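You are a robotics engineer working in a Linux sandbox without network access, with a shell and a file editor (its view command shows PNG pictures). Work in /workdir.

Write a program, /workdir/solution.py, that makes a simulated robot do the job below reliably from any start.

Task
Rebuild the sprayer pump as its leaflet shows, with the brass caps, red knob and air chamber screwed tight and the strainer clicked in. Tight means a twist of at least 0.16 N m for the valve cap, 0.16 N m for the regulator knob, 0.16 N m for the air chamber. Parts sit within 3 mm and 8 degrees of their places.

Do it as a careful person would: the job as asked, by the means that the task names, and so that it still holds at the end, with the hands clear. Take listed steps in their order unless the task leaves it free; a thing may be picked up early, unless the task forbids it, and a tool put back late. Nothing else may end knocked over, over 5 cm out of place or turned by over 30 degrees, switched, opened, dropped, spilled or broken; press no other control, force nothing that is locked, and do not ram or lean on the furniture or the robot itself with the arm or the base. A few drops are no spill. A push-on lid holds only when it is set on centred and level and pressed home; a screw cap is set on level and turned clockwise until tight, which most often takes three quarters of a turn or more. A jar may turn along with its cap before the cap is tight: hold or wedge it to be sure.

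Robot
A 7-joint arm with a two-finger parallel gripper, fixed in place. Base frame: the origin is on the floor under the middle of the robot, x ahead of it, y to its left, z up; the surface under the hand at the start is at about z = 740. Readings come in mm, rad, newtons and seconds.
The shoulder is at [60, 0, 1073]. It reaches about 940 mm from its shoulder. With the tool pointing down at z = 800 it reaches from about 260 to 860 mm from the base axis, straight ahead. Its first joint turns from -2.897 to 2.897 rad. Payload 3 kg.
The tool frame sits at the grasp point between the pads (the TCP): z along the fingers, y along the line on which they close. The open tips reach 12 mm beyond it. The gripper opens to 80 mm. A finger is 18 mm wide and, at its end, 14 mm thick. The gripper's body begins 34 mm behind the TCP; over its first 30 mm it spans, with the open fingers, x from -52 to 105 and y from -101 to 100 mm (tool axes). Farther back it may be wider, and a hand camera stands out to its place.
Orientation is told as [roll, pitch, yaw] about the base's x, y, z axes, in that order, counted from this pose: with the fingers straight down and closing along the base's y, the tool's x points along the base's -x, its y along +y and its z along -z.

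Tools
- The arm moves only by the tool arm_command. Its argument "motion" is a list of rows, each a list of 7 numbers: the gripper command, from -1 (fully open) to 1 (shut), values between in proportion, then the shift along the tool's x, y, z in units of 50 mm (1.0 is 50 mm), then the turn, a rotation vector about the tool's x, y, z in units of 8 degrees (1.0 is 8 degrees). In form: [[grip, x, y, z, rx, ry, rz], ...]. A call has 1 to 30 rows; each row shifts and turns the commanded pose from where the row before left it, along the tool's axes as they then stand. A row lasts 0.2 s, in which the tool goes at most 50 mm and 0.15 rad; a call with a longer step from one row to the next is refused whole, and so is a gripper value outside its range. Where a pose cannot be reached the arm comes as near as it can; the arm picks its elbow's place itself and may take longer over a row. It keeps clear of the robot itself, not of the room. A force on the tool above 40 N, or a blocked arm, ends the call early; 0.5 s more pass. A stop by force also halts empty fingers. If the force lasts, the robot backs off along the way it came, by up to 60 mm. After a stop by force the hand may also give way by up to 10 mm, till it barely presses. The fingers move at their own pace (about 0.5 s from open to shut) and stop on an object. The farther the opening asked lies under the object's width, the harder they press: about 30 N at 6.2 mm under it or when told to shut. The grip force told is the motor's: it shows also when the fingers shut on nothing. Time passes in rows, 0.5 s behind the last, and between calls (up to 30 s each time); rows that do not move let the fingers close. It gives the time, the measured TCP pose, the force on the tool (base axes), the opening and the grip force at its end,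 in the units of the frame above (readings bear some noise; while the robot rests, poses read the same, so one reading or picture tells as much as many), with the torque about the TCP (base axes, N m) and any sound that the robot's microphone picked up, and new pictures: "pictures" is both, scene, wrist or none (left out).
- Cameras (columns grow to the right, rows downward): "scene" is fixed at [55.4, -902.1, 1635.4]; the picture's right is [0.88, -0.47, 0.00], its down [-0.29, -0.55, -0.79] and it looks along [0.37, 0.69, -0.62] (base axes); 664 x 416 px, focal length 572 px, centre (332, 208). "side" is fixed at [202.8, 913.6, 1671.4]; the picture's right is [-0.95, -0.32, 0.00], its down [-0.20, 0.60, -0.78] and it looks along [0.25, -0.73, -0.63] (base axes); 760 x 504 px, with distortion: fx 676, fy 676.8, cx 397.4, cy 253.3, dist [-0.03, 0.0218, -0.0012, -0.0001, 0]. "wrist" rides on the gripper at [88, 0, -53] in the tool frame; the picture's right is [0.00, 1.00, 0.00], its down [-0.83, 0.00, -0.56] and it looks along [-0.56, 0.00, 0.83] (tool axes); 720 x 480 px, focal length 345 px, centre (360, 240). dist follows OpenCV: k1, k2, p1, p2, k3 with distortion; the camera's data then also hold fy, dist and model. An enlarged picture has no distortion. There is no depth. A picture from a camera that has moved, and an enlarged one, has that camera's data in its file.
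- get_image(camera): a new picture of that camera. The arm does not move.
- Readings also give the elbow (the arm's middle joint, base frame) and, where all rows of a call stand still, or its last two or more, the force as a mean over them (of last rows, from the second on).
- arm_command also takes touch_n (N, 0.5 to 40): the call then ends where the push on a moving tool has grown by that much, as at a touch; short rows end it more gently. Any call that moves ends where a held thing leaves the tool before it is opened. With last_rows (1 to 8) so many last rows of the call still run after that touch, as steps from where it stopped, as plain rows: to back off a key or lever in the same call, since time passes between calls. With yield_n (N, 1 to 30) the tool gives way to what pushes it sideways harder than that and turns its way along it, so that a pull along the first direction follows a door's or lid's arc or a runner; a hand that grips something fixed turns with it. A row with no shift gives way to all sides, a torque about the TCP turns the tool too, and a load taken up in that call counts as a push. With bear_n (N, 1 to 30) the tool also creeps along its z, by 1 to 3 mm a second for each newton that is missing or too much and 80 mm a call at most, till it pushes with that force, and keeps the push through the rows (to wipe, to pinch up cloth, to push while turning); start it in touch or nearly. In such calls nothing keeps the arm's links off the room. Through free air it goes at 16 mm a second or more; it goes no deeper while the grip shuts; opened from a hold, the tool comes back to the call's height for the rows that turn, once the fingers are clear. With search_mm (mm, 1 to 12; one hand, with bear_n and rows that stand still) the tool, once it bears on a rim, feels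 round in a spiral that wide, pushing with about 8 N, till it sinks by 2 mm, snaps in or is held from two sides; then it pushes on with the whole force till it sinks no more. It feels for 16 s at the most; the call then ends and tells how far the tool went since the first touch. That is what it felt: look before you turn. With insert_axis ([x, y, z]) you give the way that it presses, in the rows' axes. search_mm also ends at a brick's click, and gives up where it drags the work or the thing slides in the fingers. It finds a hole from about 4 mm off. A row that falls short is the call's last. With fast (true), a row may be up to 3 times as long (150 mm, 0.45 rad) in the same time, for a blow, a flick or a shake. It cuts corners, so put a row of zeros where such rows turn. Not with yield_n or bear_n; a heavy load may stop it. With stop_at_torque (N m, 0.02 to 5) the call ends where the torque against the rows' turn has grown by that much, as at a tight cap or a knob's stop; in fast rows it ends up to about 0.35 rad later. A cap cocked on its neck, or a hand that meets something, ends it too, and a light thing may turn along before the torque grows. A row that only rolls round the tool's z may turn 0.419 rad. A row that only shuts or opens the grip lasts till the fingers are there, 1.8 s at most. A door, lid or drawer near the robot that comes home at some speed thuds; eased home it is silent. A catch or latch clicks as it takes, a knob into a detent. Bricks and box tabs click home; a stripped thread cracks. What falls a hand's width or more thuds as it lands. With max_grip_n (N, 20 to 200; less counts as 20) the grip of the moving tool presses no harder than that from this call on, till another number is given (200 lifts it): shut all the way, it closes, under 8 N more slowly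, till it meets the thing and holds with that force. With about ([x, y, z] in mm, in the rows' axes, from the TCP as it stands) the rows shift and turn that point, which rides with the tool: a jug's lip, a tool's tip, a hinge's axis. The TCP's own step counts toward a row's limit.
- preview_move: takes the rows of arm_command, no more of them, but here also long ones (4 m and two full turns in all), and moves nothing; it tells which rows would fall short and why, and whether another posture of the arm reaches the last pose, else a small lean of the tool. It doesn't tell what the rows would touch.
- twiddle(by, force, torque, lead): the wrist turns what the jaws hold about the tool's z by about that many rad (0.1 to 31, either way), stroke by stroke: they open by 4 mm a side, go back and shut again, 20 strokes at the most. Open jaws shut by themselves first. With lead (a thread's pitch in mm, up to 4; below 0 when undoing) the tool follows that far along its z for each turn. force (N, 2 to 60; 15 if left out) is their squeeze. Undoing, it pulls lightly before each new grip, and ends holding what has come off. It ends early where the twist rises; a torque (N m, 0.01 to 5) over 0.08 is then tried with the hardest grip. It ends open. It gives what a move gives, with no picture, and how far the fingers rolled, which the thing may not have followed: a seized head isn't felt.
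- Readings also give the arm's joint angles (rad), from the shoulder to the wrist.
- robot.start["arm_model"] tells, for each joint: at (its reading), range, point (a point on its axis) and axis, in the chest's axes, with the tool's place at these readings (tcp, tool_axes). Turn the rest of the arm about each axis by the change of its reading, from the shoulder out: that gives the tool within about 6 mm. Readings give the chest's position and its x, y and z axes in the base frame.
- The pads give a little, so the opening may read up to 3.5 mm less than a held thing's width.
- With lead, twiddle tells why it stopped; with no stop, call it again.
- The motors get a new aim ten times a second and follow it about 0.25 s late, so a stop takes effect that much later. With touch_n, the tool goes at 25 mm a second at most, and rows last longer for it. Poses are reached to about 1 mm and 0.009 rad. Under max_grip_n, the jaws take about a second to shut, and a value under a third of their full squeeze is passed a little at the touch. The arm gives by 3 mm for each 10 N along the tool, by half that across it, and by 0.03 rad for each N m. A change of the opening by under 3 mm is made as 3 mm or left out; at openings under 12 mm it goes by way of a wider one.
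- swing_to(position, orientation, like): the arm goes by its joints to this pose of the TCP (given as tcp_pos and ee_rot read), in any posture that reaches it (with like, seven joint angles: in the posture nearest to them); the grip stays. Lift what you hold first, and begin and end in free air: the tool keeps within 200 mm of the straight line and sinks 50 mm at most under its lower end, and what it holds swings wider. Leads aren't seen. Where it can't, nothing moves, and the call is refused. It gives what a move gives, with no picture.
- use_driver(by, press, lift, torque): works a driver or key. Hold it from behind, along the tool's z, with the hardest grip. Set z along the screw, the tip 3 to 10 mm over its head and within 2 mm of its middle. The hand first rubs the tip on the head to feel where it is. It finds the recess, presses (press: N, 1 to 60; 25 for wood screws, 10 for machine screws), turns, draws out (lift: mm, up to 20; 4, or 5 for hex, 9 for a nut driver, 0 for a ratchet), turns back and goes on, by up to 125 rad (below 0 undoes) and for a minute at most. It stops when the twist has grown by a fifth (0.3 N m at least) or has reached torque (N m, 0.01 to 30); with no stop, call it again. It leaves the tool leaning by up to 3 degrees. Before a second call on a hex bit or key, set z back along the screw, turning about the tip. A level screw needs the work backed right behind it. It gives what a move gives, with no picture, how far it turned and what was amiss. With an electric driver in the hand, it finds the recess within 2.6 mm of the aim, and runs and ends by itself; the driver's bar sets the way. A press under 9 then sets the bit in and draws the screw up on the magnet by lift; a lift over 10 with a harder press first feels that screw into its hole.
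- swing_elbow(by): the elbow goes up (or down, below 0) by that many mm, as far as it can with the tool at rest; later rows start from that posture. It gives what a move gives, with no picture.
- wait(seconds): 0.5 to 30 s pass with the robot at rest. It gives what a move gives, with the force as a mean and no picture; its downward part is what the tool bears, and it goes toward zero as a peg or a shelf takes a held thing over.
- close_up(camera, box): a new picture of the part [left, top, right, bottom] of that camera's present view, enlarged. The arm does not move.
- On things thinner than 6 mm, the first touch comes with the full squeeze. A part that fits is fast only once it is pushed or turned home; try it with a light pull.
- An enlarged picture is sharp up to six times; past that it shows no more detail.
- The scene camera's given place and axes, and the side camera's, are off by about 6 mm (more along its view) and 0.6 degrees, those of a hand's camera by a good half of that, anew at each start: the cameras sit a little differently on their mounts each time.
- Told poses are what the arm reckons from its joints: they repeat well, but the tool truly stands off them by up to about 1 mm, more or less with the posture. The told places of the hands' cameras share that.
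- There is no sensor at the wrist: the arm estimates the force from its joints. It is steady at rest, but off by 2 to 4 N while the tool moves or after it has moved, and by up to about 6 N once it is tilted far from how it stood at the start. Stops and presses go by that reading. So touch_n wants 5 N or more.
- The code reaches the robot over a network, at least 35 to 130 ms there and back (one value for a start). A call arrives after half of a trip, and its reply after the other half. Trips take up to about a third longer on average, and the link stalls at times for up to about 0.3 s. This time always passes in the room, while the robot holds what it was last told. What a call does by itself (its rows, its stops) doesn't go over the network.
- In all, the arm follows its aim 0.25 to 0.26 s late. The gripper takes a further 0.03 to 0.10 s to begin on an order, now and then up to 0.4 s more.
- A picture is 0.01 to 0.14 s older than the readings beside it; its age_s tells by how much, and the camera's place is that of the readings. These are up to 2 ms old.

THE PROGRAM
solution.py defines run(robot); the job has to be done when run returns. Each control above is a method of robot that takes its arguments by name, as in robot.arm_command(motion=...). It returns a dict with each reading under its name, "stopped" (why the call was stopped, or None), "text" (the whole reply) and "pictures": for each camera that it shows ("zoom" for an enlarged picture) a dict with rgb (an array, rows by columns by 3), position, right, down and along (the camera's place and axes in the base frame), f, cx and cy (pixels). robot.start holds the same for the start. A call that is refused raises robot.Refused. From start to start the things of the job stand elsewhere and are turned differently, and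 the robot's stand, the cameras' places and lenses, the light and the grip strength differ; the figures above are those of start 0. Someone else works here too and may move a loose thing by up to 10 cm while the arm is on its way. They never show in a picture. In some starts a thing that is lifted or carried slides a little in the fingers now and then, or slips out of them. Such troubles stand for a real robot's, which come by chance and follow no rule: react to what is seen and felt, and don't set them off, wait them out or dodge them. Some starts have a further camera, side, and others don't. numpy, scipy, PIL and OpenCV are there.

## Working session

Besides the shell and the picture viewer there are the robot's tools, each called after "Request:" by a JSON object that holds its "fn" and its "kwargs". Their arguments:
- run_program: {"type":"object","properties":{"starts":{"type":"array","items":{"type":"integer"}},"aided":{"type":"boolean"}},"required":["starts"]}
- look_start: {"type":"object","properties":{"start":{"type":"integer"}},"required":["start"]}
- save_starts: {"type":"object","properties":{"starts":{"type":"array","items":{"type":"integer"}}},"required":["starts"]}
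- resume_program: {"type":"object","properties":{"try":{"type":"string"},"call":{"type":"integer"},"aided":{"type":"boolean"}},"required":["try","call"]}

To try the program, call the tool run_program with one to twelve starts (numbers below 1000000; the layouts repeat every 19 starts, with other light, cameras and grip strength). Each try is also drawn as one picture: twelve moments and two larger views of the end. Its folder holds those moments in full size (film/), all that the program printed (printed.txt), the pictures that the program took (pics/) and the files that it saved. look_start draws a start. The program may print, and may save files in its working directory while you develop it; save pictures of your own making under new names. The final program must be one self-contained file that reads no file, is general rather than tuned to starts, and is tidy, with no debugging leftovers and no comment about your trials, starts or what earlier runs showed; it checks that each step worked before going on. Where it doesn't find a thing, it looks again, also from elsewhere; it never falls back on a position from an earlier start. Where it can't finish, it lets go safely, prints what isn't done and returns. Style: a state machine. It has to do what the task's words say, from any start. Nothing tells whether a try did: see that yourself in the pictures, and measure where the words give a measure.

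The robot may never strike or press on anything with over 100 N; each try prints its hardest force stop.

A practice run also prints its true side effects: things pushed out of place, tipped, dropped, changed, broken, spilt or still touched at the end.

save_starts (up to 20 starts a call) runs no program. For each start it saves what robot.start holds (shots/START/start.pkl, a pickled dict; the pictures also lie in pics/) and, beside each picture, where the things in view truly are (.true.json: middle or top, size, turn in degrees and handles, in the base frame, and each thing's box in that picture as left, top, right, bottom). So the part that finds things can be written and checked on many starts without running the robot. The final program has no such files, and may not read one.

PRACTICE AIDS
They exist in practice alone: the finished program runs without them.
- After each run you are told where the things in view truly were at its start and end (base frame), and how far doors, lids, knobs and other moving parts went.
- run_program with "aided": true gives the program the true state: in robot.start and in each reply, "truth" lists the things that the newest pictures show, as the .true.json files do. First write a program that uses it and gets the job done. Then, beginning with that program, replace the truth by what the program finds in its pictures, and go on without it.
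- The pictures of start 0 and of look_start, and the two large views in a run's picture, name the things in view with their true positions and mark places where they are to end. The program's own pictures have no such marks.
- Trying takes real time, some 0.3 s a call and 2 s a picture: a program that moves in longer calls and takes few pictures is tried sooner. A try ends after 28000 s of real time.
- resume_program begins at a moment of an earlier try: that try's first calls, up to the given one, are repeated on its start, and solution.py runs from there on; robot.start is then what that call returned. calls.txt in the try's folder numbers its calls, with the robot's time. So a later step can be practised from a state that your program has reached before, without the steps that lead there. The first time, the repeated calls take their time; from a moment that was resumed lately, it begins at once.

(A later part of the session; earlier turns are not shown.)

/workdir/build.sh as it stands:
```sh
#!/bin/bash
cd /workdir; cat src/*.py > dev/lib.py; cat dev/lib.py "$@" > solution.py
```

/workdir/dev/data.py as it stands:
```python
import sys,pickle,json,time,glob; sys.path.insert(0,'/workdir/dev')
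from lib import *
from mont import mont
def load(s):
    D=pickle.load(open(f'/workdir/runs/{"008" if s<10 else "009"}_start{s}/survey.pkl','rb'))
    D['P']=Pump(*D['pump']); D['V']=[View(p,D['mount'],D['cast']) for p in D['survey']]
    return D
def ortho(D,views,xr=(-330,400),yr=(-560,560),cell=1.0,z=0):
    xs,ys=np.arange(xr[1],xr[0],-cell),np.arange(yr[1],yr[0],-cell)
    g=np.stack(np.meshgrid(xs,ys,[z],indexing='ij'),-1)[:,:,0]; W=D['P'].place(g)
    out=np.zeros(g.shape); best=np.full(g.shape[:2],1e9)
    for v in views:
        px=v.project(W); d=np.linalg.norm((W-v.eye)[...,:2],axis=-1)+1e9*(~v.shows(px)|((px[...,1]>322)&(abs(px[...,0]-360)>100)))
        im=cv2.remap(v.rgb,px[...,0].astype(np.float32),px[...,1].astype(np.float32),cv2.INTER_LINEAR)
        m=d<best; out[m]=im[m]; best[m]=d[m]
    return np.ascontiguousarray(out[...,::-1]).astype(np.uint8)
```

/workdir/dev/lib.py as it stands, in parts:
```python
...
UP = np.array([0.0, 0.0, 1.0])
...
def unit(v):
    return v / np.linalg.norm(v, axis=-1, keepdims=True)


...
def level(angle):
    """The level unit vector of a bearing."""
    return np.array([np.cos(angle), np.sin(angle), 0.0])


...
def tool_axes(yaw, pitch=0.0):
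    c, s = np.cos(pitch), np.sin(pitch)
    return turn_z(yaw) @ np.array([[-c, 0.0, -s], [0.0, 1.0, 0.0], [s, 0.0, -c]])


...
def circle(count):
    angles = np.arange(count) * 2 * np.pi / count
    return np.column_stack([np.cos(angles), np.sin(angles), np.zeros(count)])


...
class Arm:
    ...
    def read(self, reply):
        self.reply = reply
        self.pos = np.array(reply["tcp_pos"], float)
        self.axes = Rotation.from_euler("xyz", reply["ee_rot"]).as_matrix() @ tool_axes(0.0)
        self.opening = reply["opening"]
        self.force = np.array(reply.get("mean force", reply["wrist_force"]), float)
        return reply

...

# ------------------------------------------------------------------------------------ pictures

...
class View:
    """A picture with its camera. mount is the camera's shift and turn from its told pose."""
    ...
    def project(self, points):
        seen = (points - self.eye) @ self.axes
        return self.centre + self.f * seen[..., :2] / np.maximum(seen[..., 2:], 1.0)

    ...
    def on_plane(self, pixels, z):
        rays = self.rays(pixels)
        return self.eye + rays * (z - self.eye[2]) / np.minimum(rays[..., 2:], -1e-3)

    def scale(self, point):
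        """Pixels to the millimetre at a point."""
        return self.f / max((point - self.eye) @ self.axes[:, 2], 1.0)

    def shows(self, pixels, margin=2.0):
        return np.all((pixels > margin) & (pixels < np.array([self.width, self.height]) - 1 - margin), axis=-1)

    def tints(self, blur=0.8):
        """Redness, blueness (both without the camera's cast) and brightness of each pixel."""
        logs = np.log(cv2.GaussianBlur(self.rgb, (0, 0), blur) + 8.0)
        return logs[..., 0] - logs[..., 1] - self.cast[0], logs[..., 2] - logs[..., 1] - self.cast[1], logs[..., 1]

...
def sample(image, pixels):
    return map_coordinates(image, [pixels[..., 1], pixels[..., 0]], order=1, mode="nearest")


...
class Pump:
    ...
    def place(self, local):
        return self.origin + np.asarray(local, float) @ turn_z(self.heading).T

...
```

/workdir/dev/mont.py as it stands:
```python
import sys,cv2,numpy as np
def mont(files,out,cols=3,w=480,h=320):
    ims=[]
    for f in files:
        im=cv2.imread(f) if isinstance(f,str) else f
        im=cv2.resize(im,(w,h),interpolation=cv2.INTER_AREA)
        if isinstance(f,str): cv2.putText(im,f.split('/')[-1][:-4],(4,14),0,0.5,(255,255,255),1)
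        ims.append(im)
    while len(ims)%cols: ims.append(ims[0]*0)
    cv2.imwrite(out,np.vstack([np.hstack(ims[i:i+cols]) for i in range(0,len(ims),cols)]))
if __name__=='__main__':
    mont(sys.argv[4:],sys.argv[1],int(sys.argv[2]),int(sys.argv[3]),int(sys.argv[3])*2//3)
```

View /workdir/pics/m1.png

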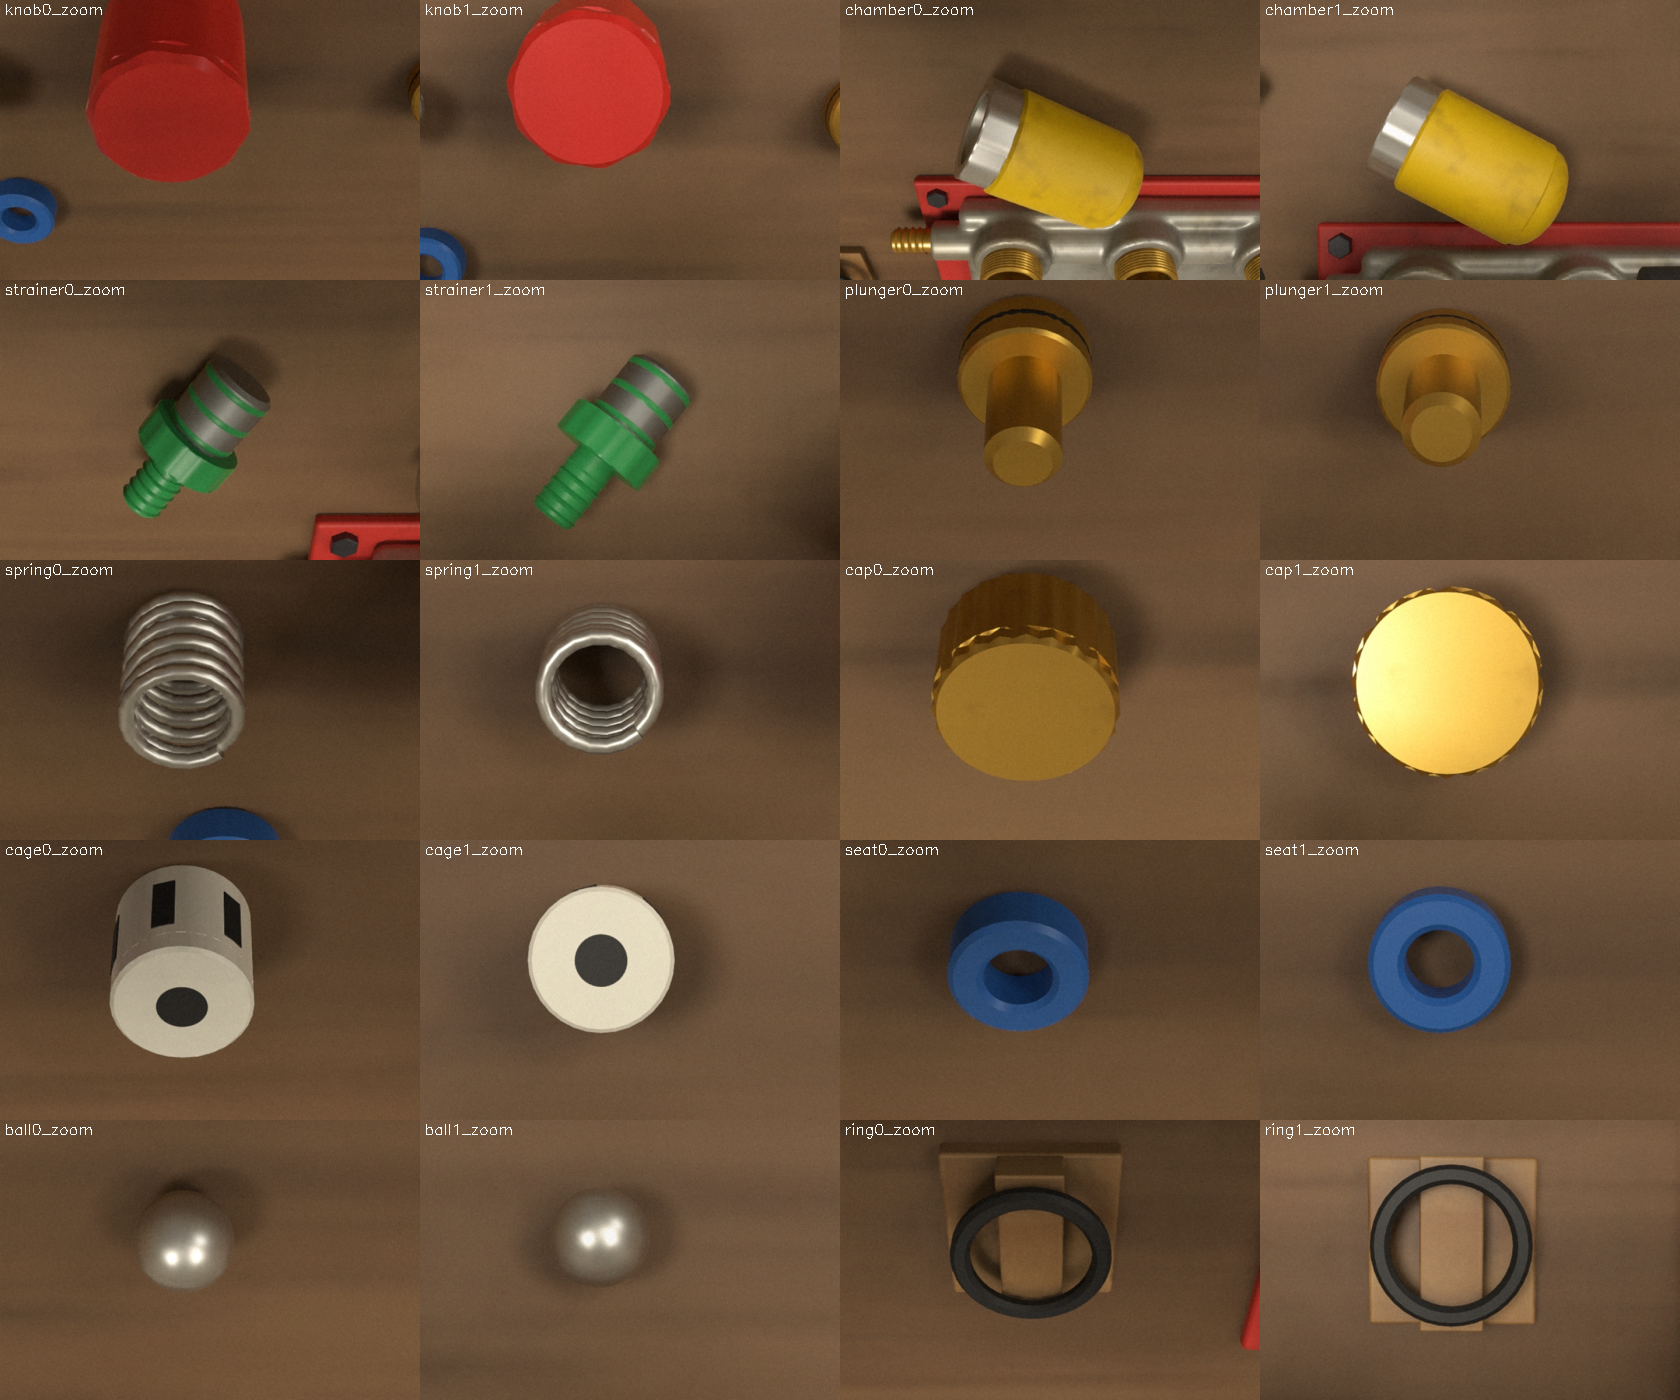

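View /workdir/pics/leaf.png

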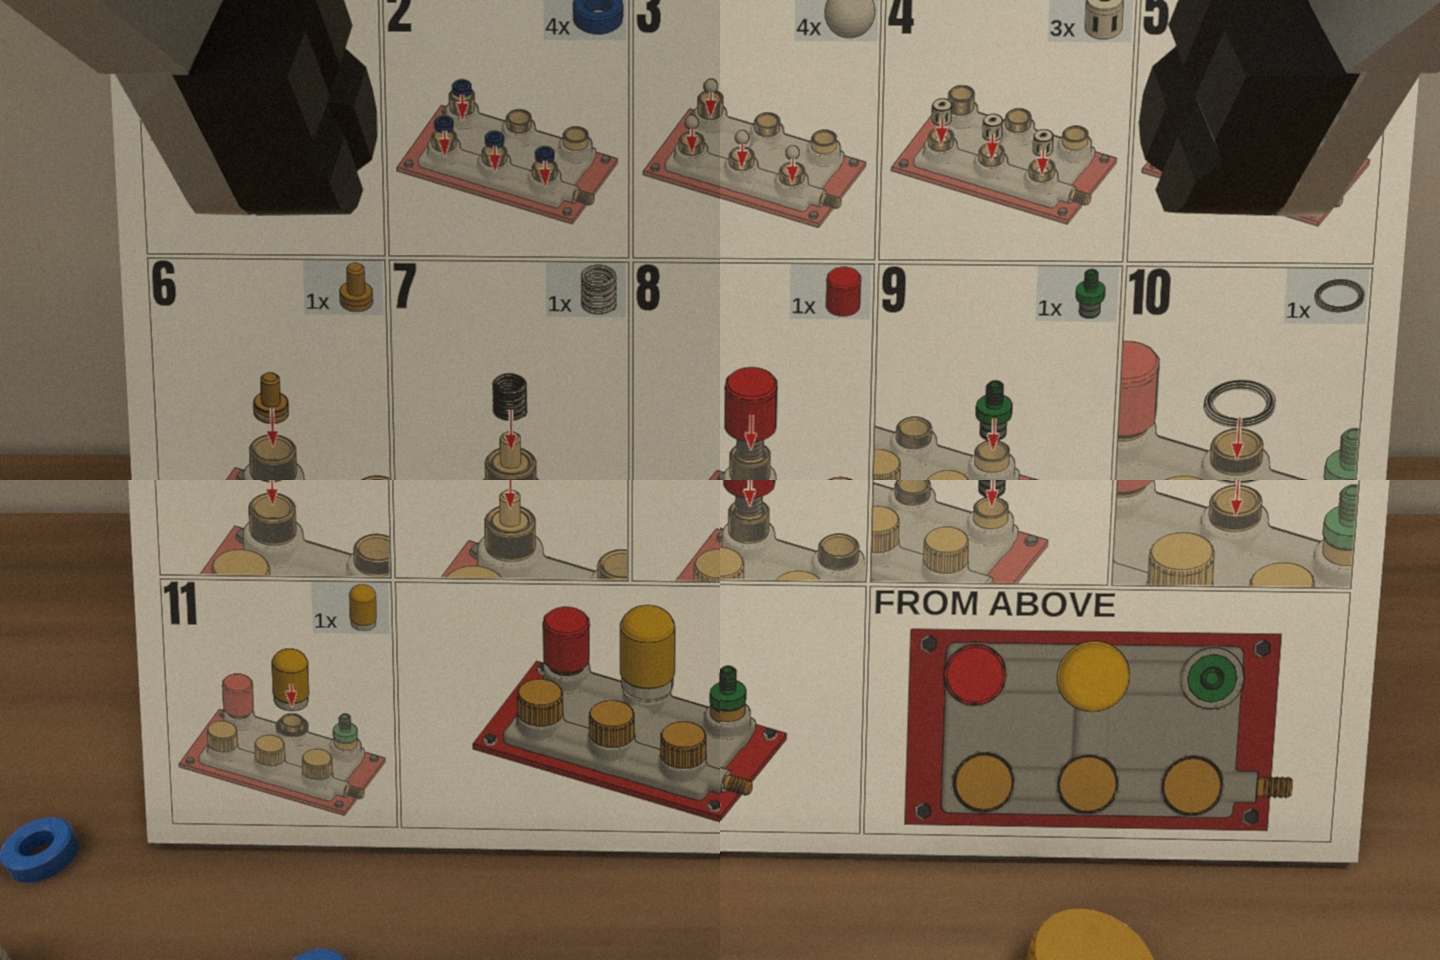

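```bash
cd /workdir && cat > dev/t2.py <<'EOF'
from data import *
D=load(0)
R='/workdir/runs/003_start0/'
def V(n): return View(pickle.load(open(R+n+'.pkl','rb'))['pictures']['zoom'],D['mount'],D['cast'])
print(D['P'],D['mount'],D['cast'])
ims=[]
for n in ['strainer0','strainer1','chamber0','chamber1']:
    v=V(n); im=np.ascontiguousarray(v.rgb[...,::-1]).astype(np.uint8); print(n,im.shape,v.f,v.eye.round(1))
    for x in range(0,im.shape[1],50): cv2.line(im,(x,0),(x,6),(255,255,255),1); cv2.putText(im,str(x),(x,18),0,0.35,(255,255,255),1)
    for y in range(0,im.shape[0],50): cv2.line(im,(0,y),(6,y),(255,255,255),1); cv2.putText(im,str(y),(8,y+4),0,0.35,(255,255,255),1)
    ims.append(im)
mont(ims,'/workdir/pics/m1.png',2,720,480)
st=pickle.load(open('/workdir/shots/0/start.pkl','rb')); print(st.keys()); print(st['arm_model'])
EOF
cd dev && python t2.py
```

```text
Pump(origin=array([ 663.84736704, -110.78067195,  740.00409922]), heading=np.float64(0.0021014853929575148)) [ 2.34102673e+00  5.14595549e+00 -2.89773890e+00  7.99754447e-03
  9.68254676e-03 -4.89075743e-03] [ 0.01623536 -0.01796885]
strainer0 (480, 720, 3) 1134.0 [ 425.9 -261.8  905.3]
strainer1 (480, 720, 3) 1139.2 [ 531.4 -261.9  943.9]
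chamber0 (480, 720, 3) 822.3 [ 440.7 -157.4  912.8]
chamber1 (480, 720, 3) 830.6 [ 546.3 -157.3  952.4]
dict_keys(['stopped', 'text', 'time_s', 'tcp_pos', 'ee_rot', 'wrist_force', 'ft_torque', 'opening', 'gripper_force', 'joint angles', 'elbow', 'chest position', 'chest axes', 'pictures', 'arm_model'])
{'at': [0.49166, -0.39794, -0.00052, 2.40594, 0.0, 1.13377, 0.49288], 'range': [[-2.86234, 2.86234], [-1.72788, 1.72788], [-2.86234, 2.86234], [0.10472, 3.03687], [-2.86234, 2.86234], [-0.57596, 3.12414], [-3.64774, 2.07694]], 'point': [[60.0, 0.0, 0.0], [60.0, 0.0, 0.0], [-48.0, -57.8, 291.3], [19.1, -22.0, 323.3], [356.7, 158.6, 235.5], [356.7, 158.6, 235.5], [434.2, 200.2, 128.5]], 'axis': [[0.0, 0.0, 1.0], [-0.4722, 0.8815, 0.0], [-0.3416, -0.183, 0.9219], [-0.4717, 0.8818, 0.0002], [0.7988, 0.4274, -0.4233], [-0.4717, 0.8818, 0.0002], [-0.0001, 0.0001, -1.0]], 'slides': [False, False, False, False, False, False, False], 'tcp': [434.2, 200.2, 28.5], 'tool_axes': [[-1.0, 0.0016, 0.0002], [0.0016, 1.0, 0.0001], [-0.0001, 0.0001, -1.0]]}
```

View /workdir/pics/m1.png

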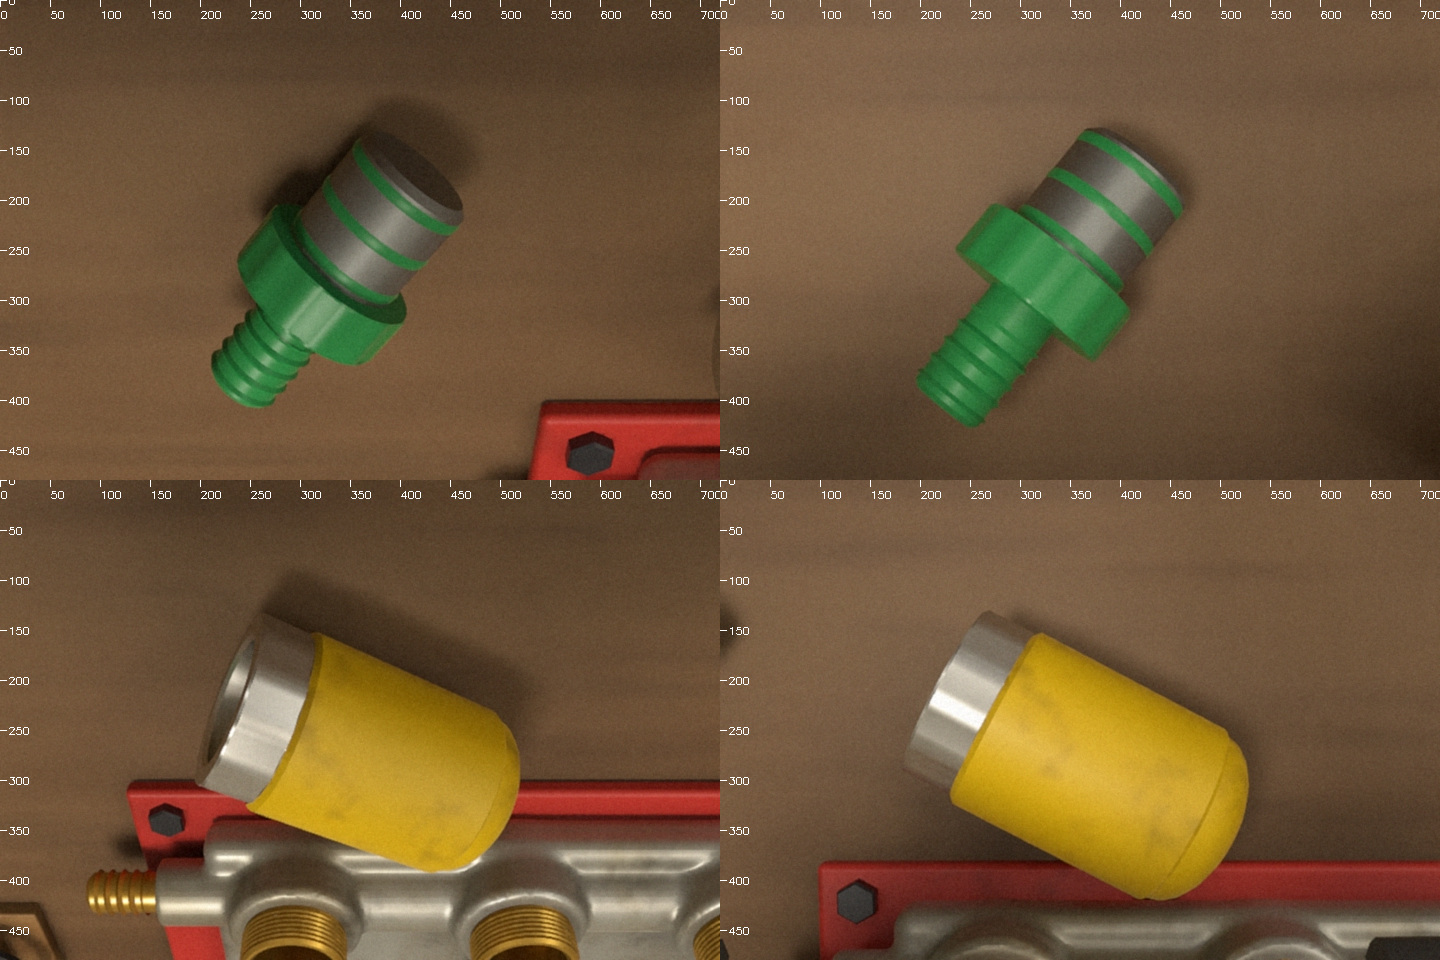

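```bash
cd /workdir && cat > dev/t3.py <<'EOF'
from data import *
D=load(0)
R='/workdir/runs/003_start0/'
def V(n): return View(pickle.load(open(R+n+'.pkl','rb'))['pictures']['zoom'],D['mount'],D['cast'])
def frame(axis):
    s=unit(np.cross(axis,[0.3,0.7,0.2] )); return np.array([s,np.cross(axis,s),axis])
def outline(view,pieces,base,axis):
    F=frame(axis); out=[]; hulls=[]
    for pi,prof in enumerate(pieces):
        idx=[(k,a) for k in range(len(prof)) for a in np.arange(48)*2*np.pi/48]
        loc=np.array([[prof[k][1]*np.cos(a),prof[k][1]*np.sin(a),prof[k][0]] for k,a in idx])
        px=view.project(base+loc@F); h=cv2.convexHull(px.astype(np.float32),returnPoints=False)[:,0]; hulls.append(px[h].astype(np.float32))
        c=px[h].mean(0)
        for i,j in zip(h,np.roll(h,-1)):
            d=px[j]-px[i]; L=np.linalg.norm(d); n=np.array([d[1],-d[0]])/max(L,1e-6); n*=np.sign(n@(px[i]-c))
            m=max(1,int(L/8))
            for t in (np.arange(m)+.5)/m: out.append((pi,idx[i],idx[j],t,px[i]+t*d,n))
    return [o for o in out if all(q==o[0] or cv2.pointPolygonTest(H,tuple(map(float,o[4])),True)<-1 for q,H in enumerate(hulls))]
def pts(o,pieces,base,axis):
    F=frame(axis)
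    f=lambda prof,ka:np.array([prof[ka[0]][1]*np.cos(ka[1]),prof[ka[0]][1]*np.sin(ka[1]),prof[ka[0]][0]])
    return base+np.array([(1-t)*f(pieces[pi],a)+t*f(pieces[pi],b) for pi,a,b,t,_,_ in o])@F
def fit(name,views,make,x0,reaches=(4,3,2,1.5,1,0.7,0.7)):
    x=np.array(x0,float)
    for reach in reaches:
        E=[]
        for v in views:
            pieces,base,axis=make(x); o=outline(v,pieces,base,axis); px=np.array([q[4] for q in o]); n=np.array([q[5] for q in o]); sc=v.scale(base)
            a,b,L=v.tints(1.0); off=np.arange(-int(reach*sc*2)-12,int(reach*sc*2)+13)*0.5
            g=0
            for im,w in ((a,1),(b,0.7),(L,0.25)):
                g=g+(w*gaussian_filter1d(sample(im,px[:,None]+n[:,None]*off[:,None]),3,axis=1,order=1))**2
            g=np.sqrt(g)[:,12:-12]; k=g.argmax(1); ok=(k>0)&(k<g.shape[1]-1)&v.shows(px,8)&(g.max(1)>0.004)
            E.append(([q for q,m in zip(o,ok) if m],(px+n*off[12:-12][k][:,None])[ok],n[ok]/sc))
        xs=x.copy()
        r=least_squares(lambda y:np.concatenate([np.sum((v.project(pts(o,*make(y)))-s)*n,1) for v,(o,s,n) in zip(views,E)]+[(y-xs)*0.05]),x,loss='soft_l1',f_scale=0.15,max_nfev=8); x=r.x
    print(name,x.round(2).tolist(),np.mean(abs(r.fun)<0.25).round(2))
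    for v,(o,s,n) in zip(views,E):
        im=np.ascontiguousarray(v.rgb[...,::-1]).astype(np.uint8)
        for p in v.project(pts(o,*make(x))): cv2.circle(im,tuple(np.round(p).astype(int)),2,(255,0,255),-1)
        ims.append(im)
    return x
ims=[]
def ax(y,e): return level(y)*np.cos(e)+UP*np.sin(e)
v=V('strainer1'); b=v.on_plane([413,170],751); t=v.on_plane([225,400],763); y=np.arctan2(*(t-b)[[1,0]])
fit('strainer',[V('strainer0'),v],lambda x:([[(0,x[5]-1),(1,x[5]),(x[6],x[5])],[(x[6],x[7]-.7),(x[6]+.7,x[7]),(x[8]-.7,x[7]),(x[8],x[7]-.7)],[(x[8],x[9]),(x[10]-1,x[9]),(x[10],x[9]-1)]],x[:3],ax(x[3]/30,x[4]/30)),[*b,y*30,6,11,21,15,31,6.5,52])
v=V('chamber1'); b=v.on_plane([222,210],762); t=v.on_plane([515,355],762); y=np.arctan2(*(t-b)[[1,0]])
fit('chamber',[V('chamber0'),v],lambda x:([[(0,x[5]-1),(1,x[5]),(x[6],x[5])],[(x[6],x[7]-1),(x[6]+1,x[7])]+[(x[8]+(x[9]-x[8])*np.sin(a),x[7]*np.cos(a)) for a in (0,.3,.6,.9,1.2,1.5)]],x[:3],ax(x[3]/30,x[4]/30)),[*b,y*30,0,20,14,21.5,62,76])
for n,px,z,r,h in [('cap',(310,205),762,18.5,22),('cage',(310,205),762,11,22),('seat',(310,212),749,11,9),('spring',(308,228),762,10.5,22),('knob',(290,155),785,18.5,45)]:
    v=V(n+'1'); t=v.on_plane(px,z)
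    fit(n,[V(n+'0'),v],lambda x:([[(0,x[2]-.8),(.8,x[2]),(x[3]-.8,x[2]),(x[3],x[2]-.8)]],np.array([x[0],x[1],740]),UP),[t[0],t[1],r,h])
v=V('plunger1'); t=v.on_plane((312,262),769)
fit('plunger',[V('plunger0'),v],lambda x:([[(0,x[2]-.8),(.8,x[2]),(x[3]-.8,x[2]),(x[3],x[2]-.8)],[(x[3],x[4]),(x[5]-1,x[4]),(x[5],x[4]-1)]],np.array([x[0],x[1],740]),UP),[t[0],t[1],11,9,5.75,29])
v=V('ball1'); t=v.on_plane((310,200),748)
fit('ball',[V('ball0'),v],lambda x:([[(x[3]*np.sin(a),x[3]*np.cos(a)) for a in np.linspace(-1.5,1.5,15)]],x[:3],UP),[*t,8])
v=V('ring1'); t=v.on_plane((328,213),759)
fit('ring',[V('ring0'),v],lambda x:([[(0,x[3]-.8),(.8,x[3]),(3.2,x[3]),(4,x[3]-.8)]],x[:3],UP),[t[0],t[1],755,20])
mont(ims,'/workdir/pics/m1.png',5,360,240)
print([(t['name'],t.get('middle',t.get('top'))) for t in json.load(open('/workdir/shots/0/pics/000_wrist.true.json'))] if 0 else open(glob.glob('/workdir/shots/0/**/*wrist.true.json',recursive=True)[0]).read()[:500])
EOF
cd dev && python t3.py
```

```text
strainer [537.1, -252.11, 751.32, -20.38, 5.93, 10.66, 19.12, 14.7, 29.55, 6.47, 50.31] 0.74
chamber [557.01, -186.24, 762.15, 32.6, 0.14, 20.87, 12.72, 21.84, 59.38, 74.14] 0.76
cap [490.56, -37.85, 18.23, 21.6] 0.77
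cage [700.29, 38.54, 10.97, 22.84] 0.81
seat [775.55, 19.43, 10.94, 9.31] 0.95
spring [778.15, 124.23, 8.76, 22.07] 0.56
knob [764.07, 182.39, 18.62, 39.37] 0.62
plunger [779.17, 257.88, 10.77, 10.72, 5.91, 28.84] 0.97
ball [587.08, 208.75, 748.66, 7.65] 0.58
ring [679.7, -285.52, 755.55, 19.78] 0.99
{"time_s": 0.0, "things": [{"name": "valve seat", "centre": [767.0, -125.0, 744.0], "size": [22.0, 22.0, 9.0], "yaw": 46.0, "tilt": 0, "foot_top_z": [740.0, 749.0], "box": [153, 303, 169, 315]}, {"name": "valve ball", "centre": [550.0, 207.0, 748.0], "size": [16.0, 16.0, 16.0], "yaw": 165.0, "tilt": 0, "foot_top_z": [740.0, 756.0], "box": [354, 187, 367, 199]}, {"name": "valve seat", "centre": [826.0, 132.0, 744.0], "size": [22.0, 22.0, 9.0], "yaw": 154.0, "tilt": 0, "foot_top_z": [740.0, 749.0]
```

View /workdir/pics/m1.png

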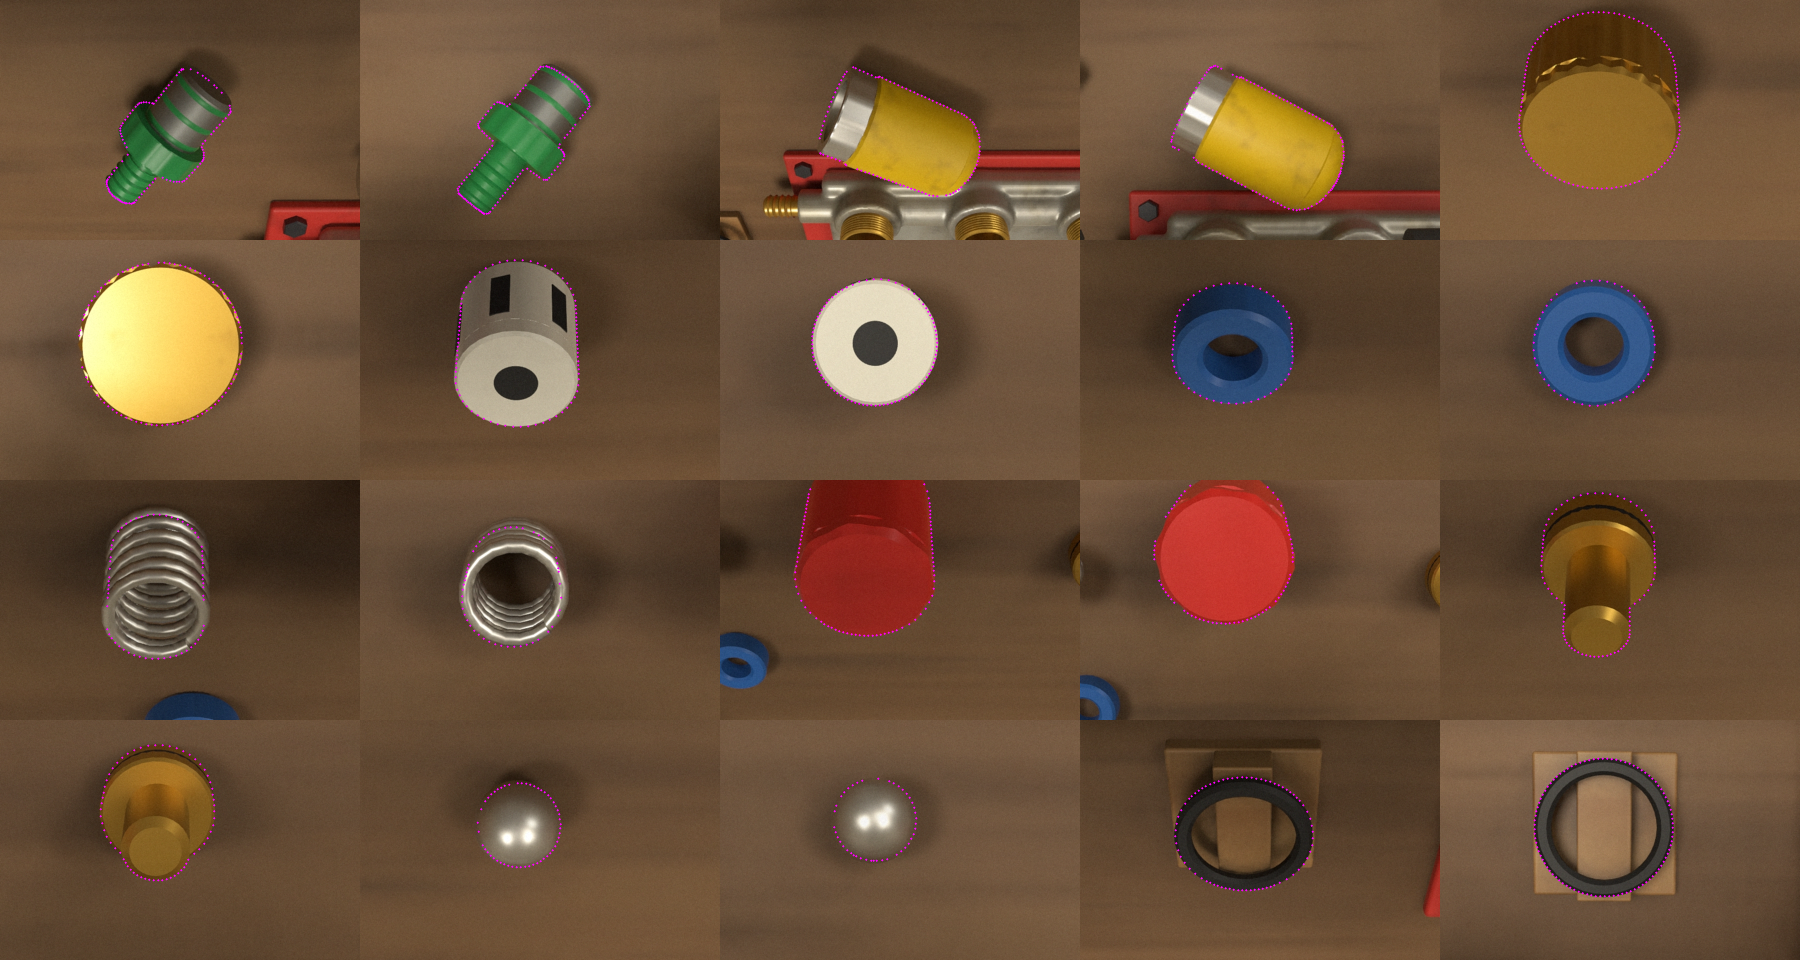

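```bash
cd /workdir
cat > src/35_parts.py <<'EOF'

# ----------------------------------------------------------------------------------- the parts

def drum(radius, low, high, bevel=0.8):
    return (low, radius - bevel), (low + bevel, radius), (high - bevel, radius), (high, radius - bevel)


def dome(radius, middle, rise, first=0.0):
    return tuple((middle + rise * np.sin(a), radius * np.cos(a)) for a in np.arange(first, 1.51, 0.25))


@dataclass(frozen=True, eq=False)
class Kind:
    """A body of revolution: convex pieces, each a colour and a profile of (height, radius), foot first."""
    name: str
    pieces: tuple
    lean: float = 0.0       # how its axis rises when it lies on its side

    @property
    def profile(self):
        return np.concatenate([profile for _, profile in self.pieces])

    @property
    def height(self):
        return self.profile[:, 0].max()

    @property
    def radius(self):
        return self.profile[:, 1].max()


SEAT = Kind("valve seat", (("blue", drum(11.0, 0.0, 9.0)),))
BALL = Kind("valve ball", (("steel", dome(8.0, 8.0, 8.0, first=-1.5)),))
CAGE = Kind("valve cage", (("white", drum(11.0, 0.0, 22.3)),))
CAP = Kind("valve cap", (("brass", drum(18.3, 0.0, 22.0)),))
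PLUNGER = Kind("regulator plunger", (("brass", drum(10.8, 0.0, 10.5)), ("brass", drum(5.9, 9.5, 29.0))))
SPRING = Kind("regulator spring", (("steel", drum(10.3, 0.0, 22.0)),))
KNOB = Kind("regulator knob", (("red", drum(18.6, 0.0, 40.0)),))
STRAINER = Kind("strainer", (("mesh", drum(10.7, 0.0, 20.0)), ("green", drum(14.9, 19.3, 29.5)),
                             ("green", drum(6.5, 28.5, 50.3))), lean=0.2)
RING = Kind("sealing ring", (("black", drum(19.9, 0.0, 4.0)),))
CHAMBER = Kind("air chamber", (("steel", drum(20.8, 0.0, 13.5)),
                               ("yellow", ((12.7, 21.0), (13.7, 21.9)) + dome(21.9, 59.4, 14.7))))
KINDS = (SEAT, BALL, CAGE, CAP, PLUNGER, SPRING, KNOB, STRAINER, RING, CHAMBER)


@dataclass(eq=False)
class Part:
    kind: Kind
    centre: np.ndarray
    axis: np.ndarray        # from its foot to its top
    score: float = 0.0      # how well it matched the picture that it was found in

    @classmethod
    def resting(cls, kind, spot, axis, floor):
        part = cls(kind, np.array(spot, float), np.array(axis, float))
        part.centre[2] += floor - part.bottom
        return part

    def at(self, height):
        """The point of the axis at a height over the foot."""
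        return self.centre + self.axis * (height - self.kind.height / 2)

    @property
    def bottom(self):
        heights, radii = self.kind.profile.T
        return self.at(0.0)[2] + np.min(heights * self.axis[2] - radii * np.hypot(*self.axis[:2]))

    @property
    def upright(self):
        return self.axis[2] > 0.9

    @property
    def lying(self):
        return abs(self.axis[2]) < 0.7

    def ring(self, height, radius, count=32):
        side = unit(np.cross(self.axis, (0.0, 1.0, 0.0) if abs(self.axis[2]) > 0.7 else UP))
        return self.at(height) + radius * circle(count)[:, :2] @ [side, np.cross(self.axis, side)]

    def shells(self, count=32):
        """For each piece its colour and points all over it."""
        return [(colour, np.concatenate([self.ring(*level_, count) for level_ in profile]))
                for colour, profile in self.kind.pieces]


def hull(pixels):
    return cv2.convexHull(pixels.astype(np.float32), returnPoints=False)[:, 0]


def paint(canvas, pixels, value):
    """Fills the convex hull of pixels."""
    corners = np.clip(pixels[hull(pixels)], -2e4, 2e4)
    cv2.fillConvexPoly(canvas, np.round(corners * 16).astype(np.int32), value, shift=4)
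    return canvas
EOF
./build.sh; cat > dev/t4.py <<'EOF'
from data import *
K={k.name:k for k in KINDS}
S={}
for s in range(19):
    D=load(s)
    if s==0: print(D['truth'][0] if D['truth'] else None)
    T={}
    for f in glob.glob(f'/workdir/shots/{s}/**/*.true.json',recursive=True):
        for t in json.load(open(f))['things']: T[(t['name'],tuple(t['centre']))]=t
    for v in D['V']:
        a,b,L=v.tints(0.8); wood=(abs(a-.24)<.1)&(abs(b+.29)<.13); L=L-np.median(L[wood])
        for t in T.values():
            if t['name'] not in K or t['tilt']>5: continue
            p=Part.resting(K[t['name']],t['centre'],UP,t['foot_top_z'][0]); c=v.project(p.centre)
            if not v.shows(c,30) or c[1]>300: continue
            m=np.zeros(a.shape,np.uint8)
            for col,P in p.shells(): paint(m,v.project(P),1)
            i=cv2.erode(m,np.ones((5,5)))>0; o=(cv2.dilate(m,np.ones((13,13)))>0)&~(cv2.dilate(m,np.ones((7,7)))>0)
            S.setdefault(t['name'],[]).append(np.c_[a[i],b[i],L[i],np.full(i.sum(),s)]); S.setdefault('around',[]).append(np.c_[a[o],b[o],L[o],np.full(o.sum(),s)])
can=np.full((900,1500,3),255,np.uint8)
cols={'around':(60,100,140),'valve seat':(255,0,0),'valve ball':(0,160,0),'valve cage':(200,200,0),'valve cap':(0,200,255),'regulator plunger':(0,0,255),'regulator spring':(255,0,255),'sealing ring':(0,0,0)}
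for n in cols:
    X=np.vstack(S[n]); print(n,len(X),*[np.percentile(X[:,k],[2,10,50,90,98]).round(2) for k in range(3)])
    for x in X[np.random.permutation(len(X))[:3000]]:
        cv2.circle(can,(int(350+x[0]*500),int(250-x[1]*400)),1,cols[n],-1); cv2.circle(can,(int(1050+(x[0]-x[1])*300),int(450-x[2]*250)),1,cols[n],-1)
for q in np.arange(-1.6,1.7,.2):
    cv2.putText(can,f'{q:.1f}',(0,int(250-q*400)),0,.4,(0,0,0)); cv2.putText(can,f'{q:.1f}',(1460,int(450-q*250)),0,.4,(0,0,0))
    if abs(q)<.7: cv2.putText(can,f'{q:.1f}',(int(340+q*500),890),0,.4,(0,0,0))
    if q>-.9: cv2.putText(can,f'{q:.1f}',(int(1040+q*300),890),0,.4,(0,0,0))
cv2.imwrite('/workdir/pics/m1.png',can)
EOF
cd dev && python t4.py
```

```text
{'name': 'valve seat', 'centre': [767.0, -125.0, 744.0], 'size': [22.0, 22.0, 9.0], 'yaw': 46.0, 'tilt': 0, 'foot_top_z': [740.0, 749.0]}
around 247391 [0.2  0.21 0.23 0.25 0.27] [-0.34 -0.31 -0.27 -0.24 -0.21] [-0.43 -0.26 -0.07  0.06  0.14]
valve seat 47048 [-0.66 -0.51 -0.33  0.03  0.18] [-0.15  0.14  0.37  0.47  0.58] [-1.14 -0.73 -0.03  0.29  0.42]
valve ball 17121 [0.   0.02 0.07 0.16 0.22] [-0.26 -0.2  -0.12 -0.05 -0.03] [-0.3  -0.1   0.29  0.79  0.93]
valve cage 51460 [-0.    0.01  0.03  0.11  0.15] [-0.24 -0.19 -0.11 -0.07 -0.04] [-0.61 -0.18  0.72  0.9   0.95]
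valve cap 83057 [-0.01  0.06  0.24  0.4   0.46] [-1.2  -1.02 -0.82 -0.5  -0.04] [-0.72 -0.45  0.4   0.82  0.9 ]
regulator plunger 15339 [0.04 0.2  0.3  0.44 0.48] [-1.51 -1.3  -0.86 -0.66 -0.24] [-0.8  -0.48  0.08  0.6   0.83]
regulator spring 15267 [0.01 0.02 0.05 0.17 0.24] [-0.31 -0.21 -0.1  -0.06 -0.04] [-1.15 -0.69  0.17  0.58  0.73]
sealing ring 16070 [0.03 0.05 0.23 0.28 0.31] [-0.43 -0.38 -0.31 -0.08 -0.05] [-0.8  -0.6  -0.16  0.26  0.31]
```

View /workdir/pics/m1.png

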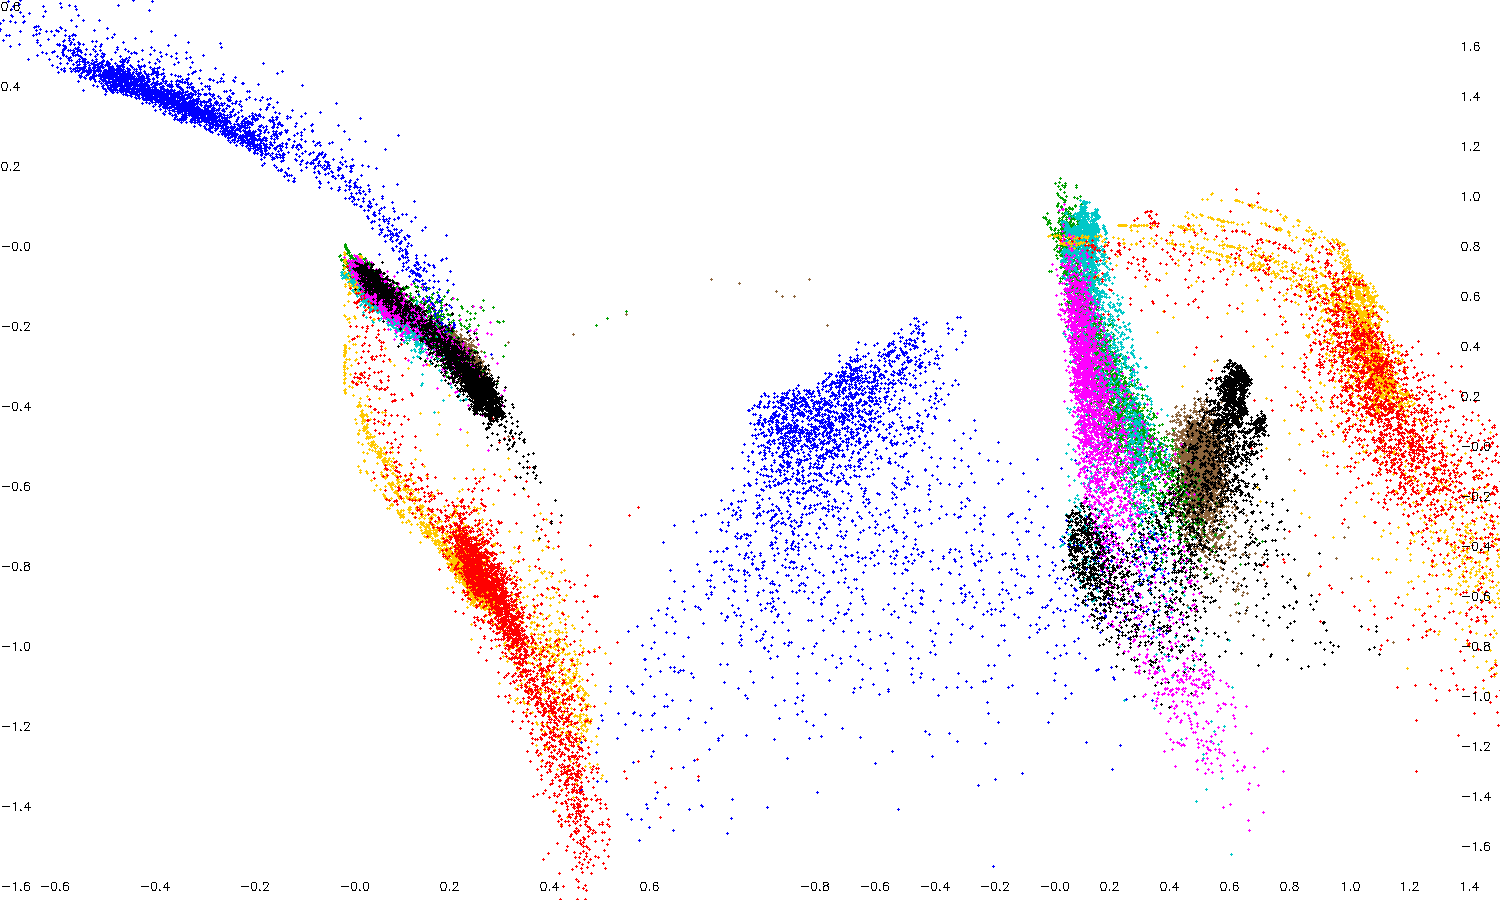

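```bash
cd /workdir && cat > dev/t5.py <<'EOF'
from data import *
D=load(0)
R='/workdir/runs/003_start0/'
def box(lo,hi): return np.array([[x,y,z] for x in (lo[0],hi[0]) for y in (lo[1],hi[1]) for z in (lo[2],hi[2])],float)
def draw(im,v,P,c=(255,0,255)):
    px=v.project(P); cv2.polylines(im,[np.round(px[hull(px)]).astype(np.int32)],True,c,1,cv2.LINE_AA)
ims=[]
for n,cam,op in (('w22','wrist',None),('v3','wrist',None)):
    r=pickle.load(open(R+n+'.pkl','rb')); v=View(r['pictures'][cam],D['mount'],D['cast']); im=np.ascontiguousarray(v.rgb[...,::-1]**0.7*5.2).clip(0,255).astype(np.uint8)
    A=Rotation.from_euler('xyz',r['ee_rot']).as_matrix()@tool_axes(0); p=np.array(r['tcp_pos']); h=r['opening']/2; print(h*2)
    for s in (1,-1):
        draw(im,v,p+box((-9,s*h,-8),(9,s*(h+14),12))@A.T)
        draw(im,v,p+np.vstack([box((-9,s*h,-8),(9,s*(h+14),-8)),box((-11,s*h,-34),(11,s*(h+26),-34))])@A.T,(0,255,0))
    ims.append(im)
for n in ('vz0','vz8'):
    pass
P=D['P']
B=[((-61,-112,0),(61,112,6)),((-48,-93,0),(48,93,26)),((-5,-197,0),(38,-150,15)),((-30,150,0),(0,325,12)),((-42,-125,0),(-26,-93,24))]
for k in (1,2,3,0):
    v=D['V'][k] if k else D['V'][5]; im=np.ascontiguousarray(v.rgb[...,::-1]).astype(np.uint8)
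    c=v.project(P.place({1:(0,-130,0),2:(0,0,0),3:(0,220,0),0:(0,-60,0)}[k])); x0=int(np.clip(c[0]-150,0,420)); y0=int(np.clip(c[1]-100,0,280))
    im=cv2.resize(im[y0:y0+200,x0:x0+300],None,fx=2.4,fy=2.4,interpolation=cv2.INTER_CUBIC); v.f*=2.4; v.centre=(v.centre+.5-[x0,y0])*2.4-.5
    for lo,hi in B: draw(im,v,P.place(box(lo,hi)),(0,255,255))
    ims.append(im)
mont(ims,'/workdir/pics/m1.png',2,720,480)
EOF
cd dev && python t5.py
```

```text
Traceback (most recent call last):
  File "/workdir/dev/t5.py", line 10, in <module>
    A=Rotation.from_euler('xyz',r['ee_rot']).as_matrix()@tool_axes(0); p=np.array(r['tcp_pos']); h=r['opening']/2; print(h*2)
                                ~^^^^^^^^^^
KeyError: 'ee_rot'
```

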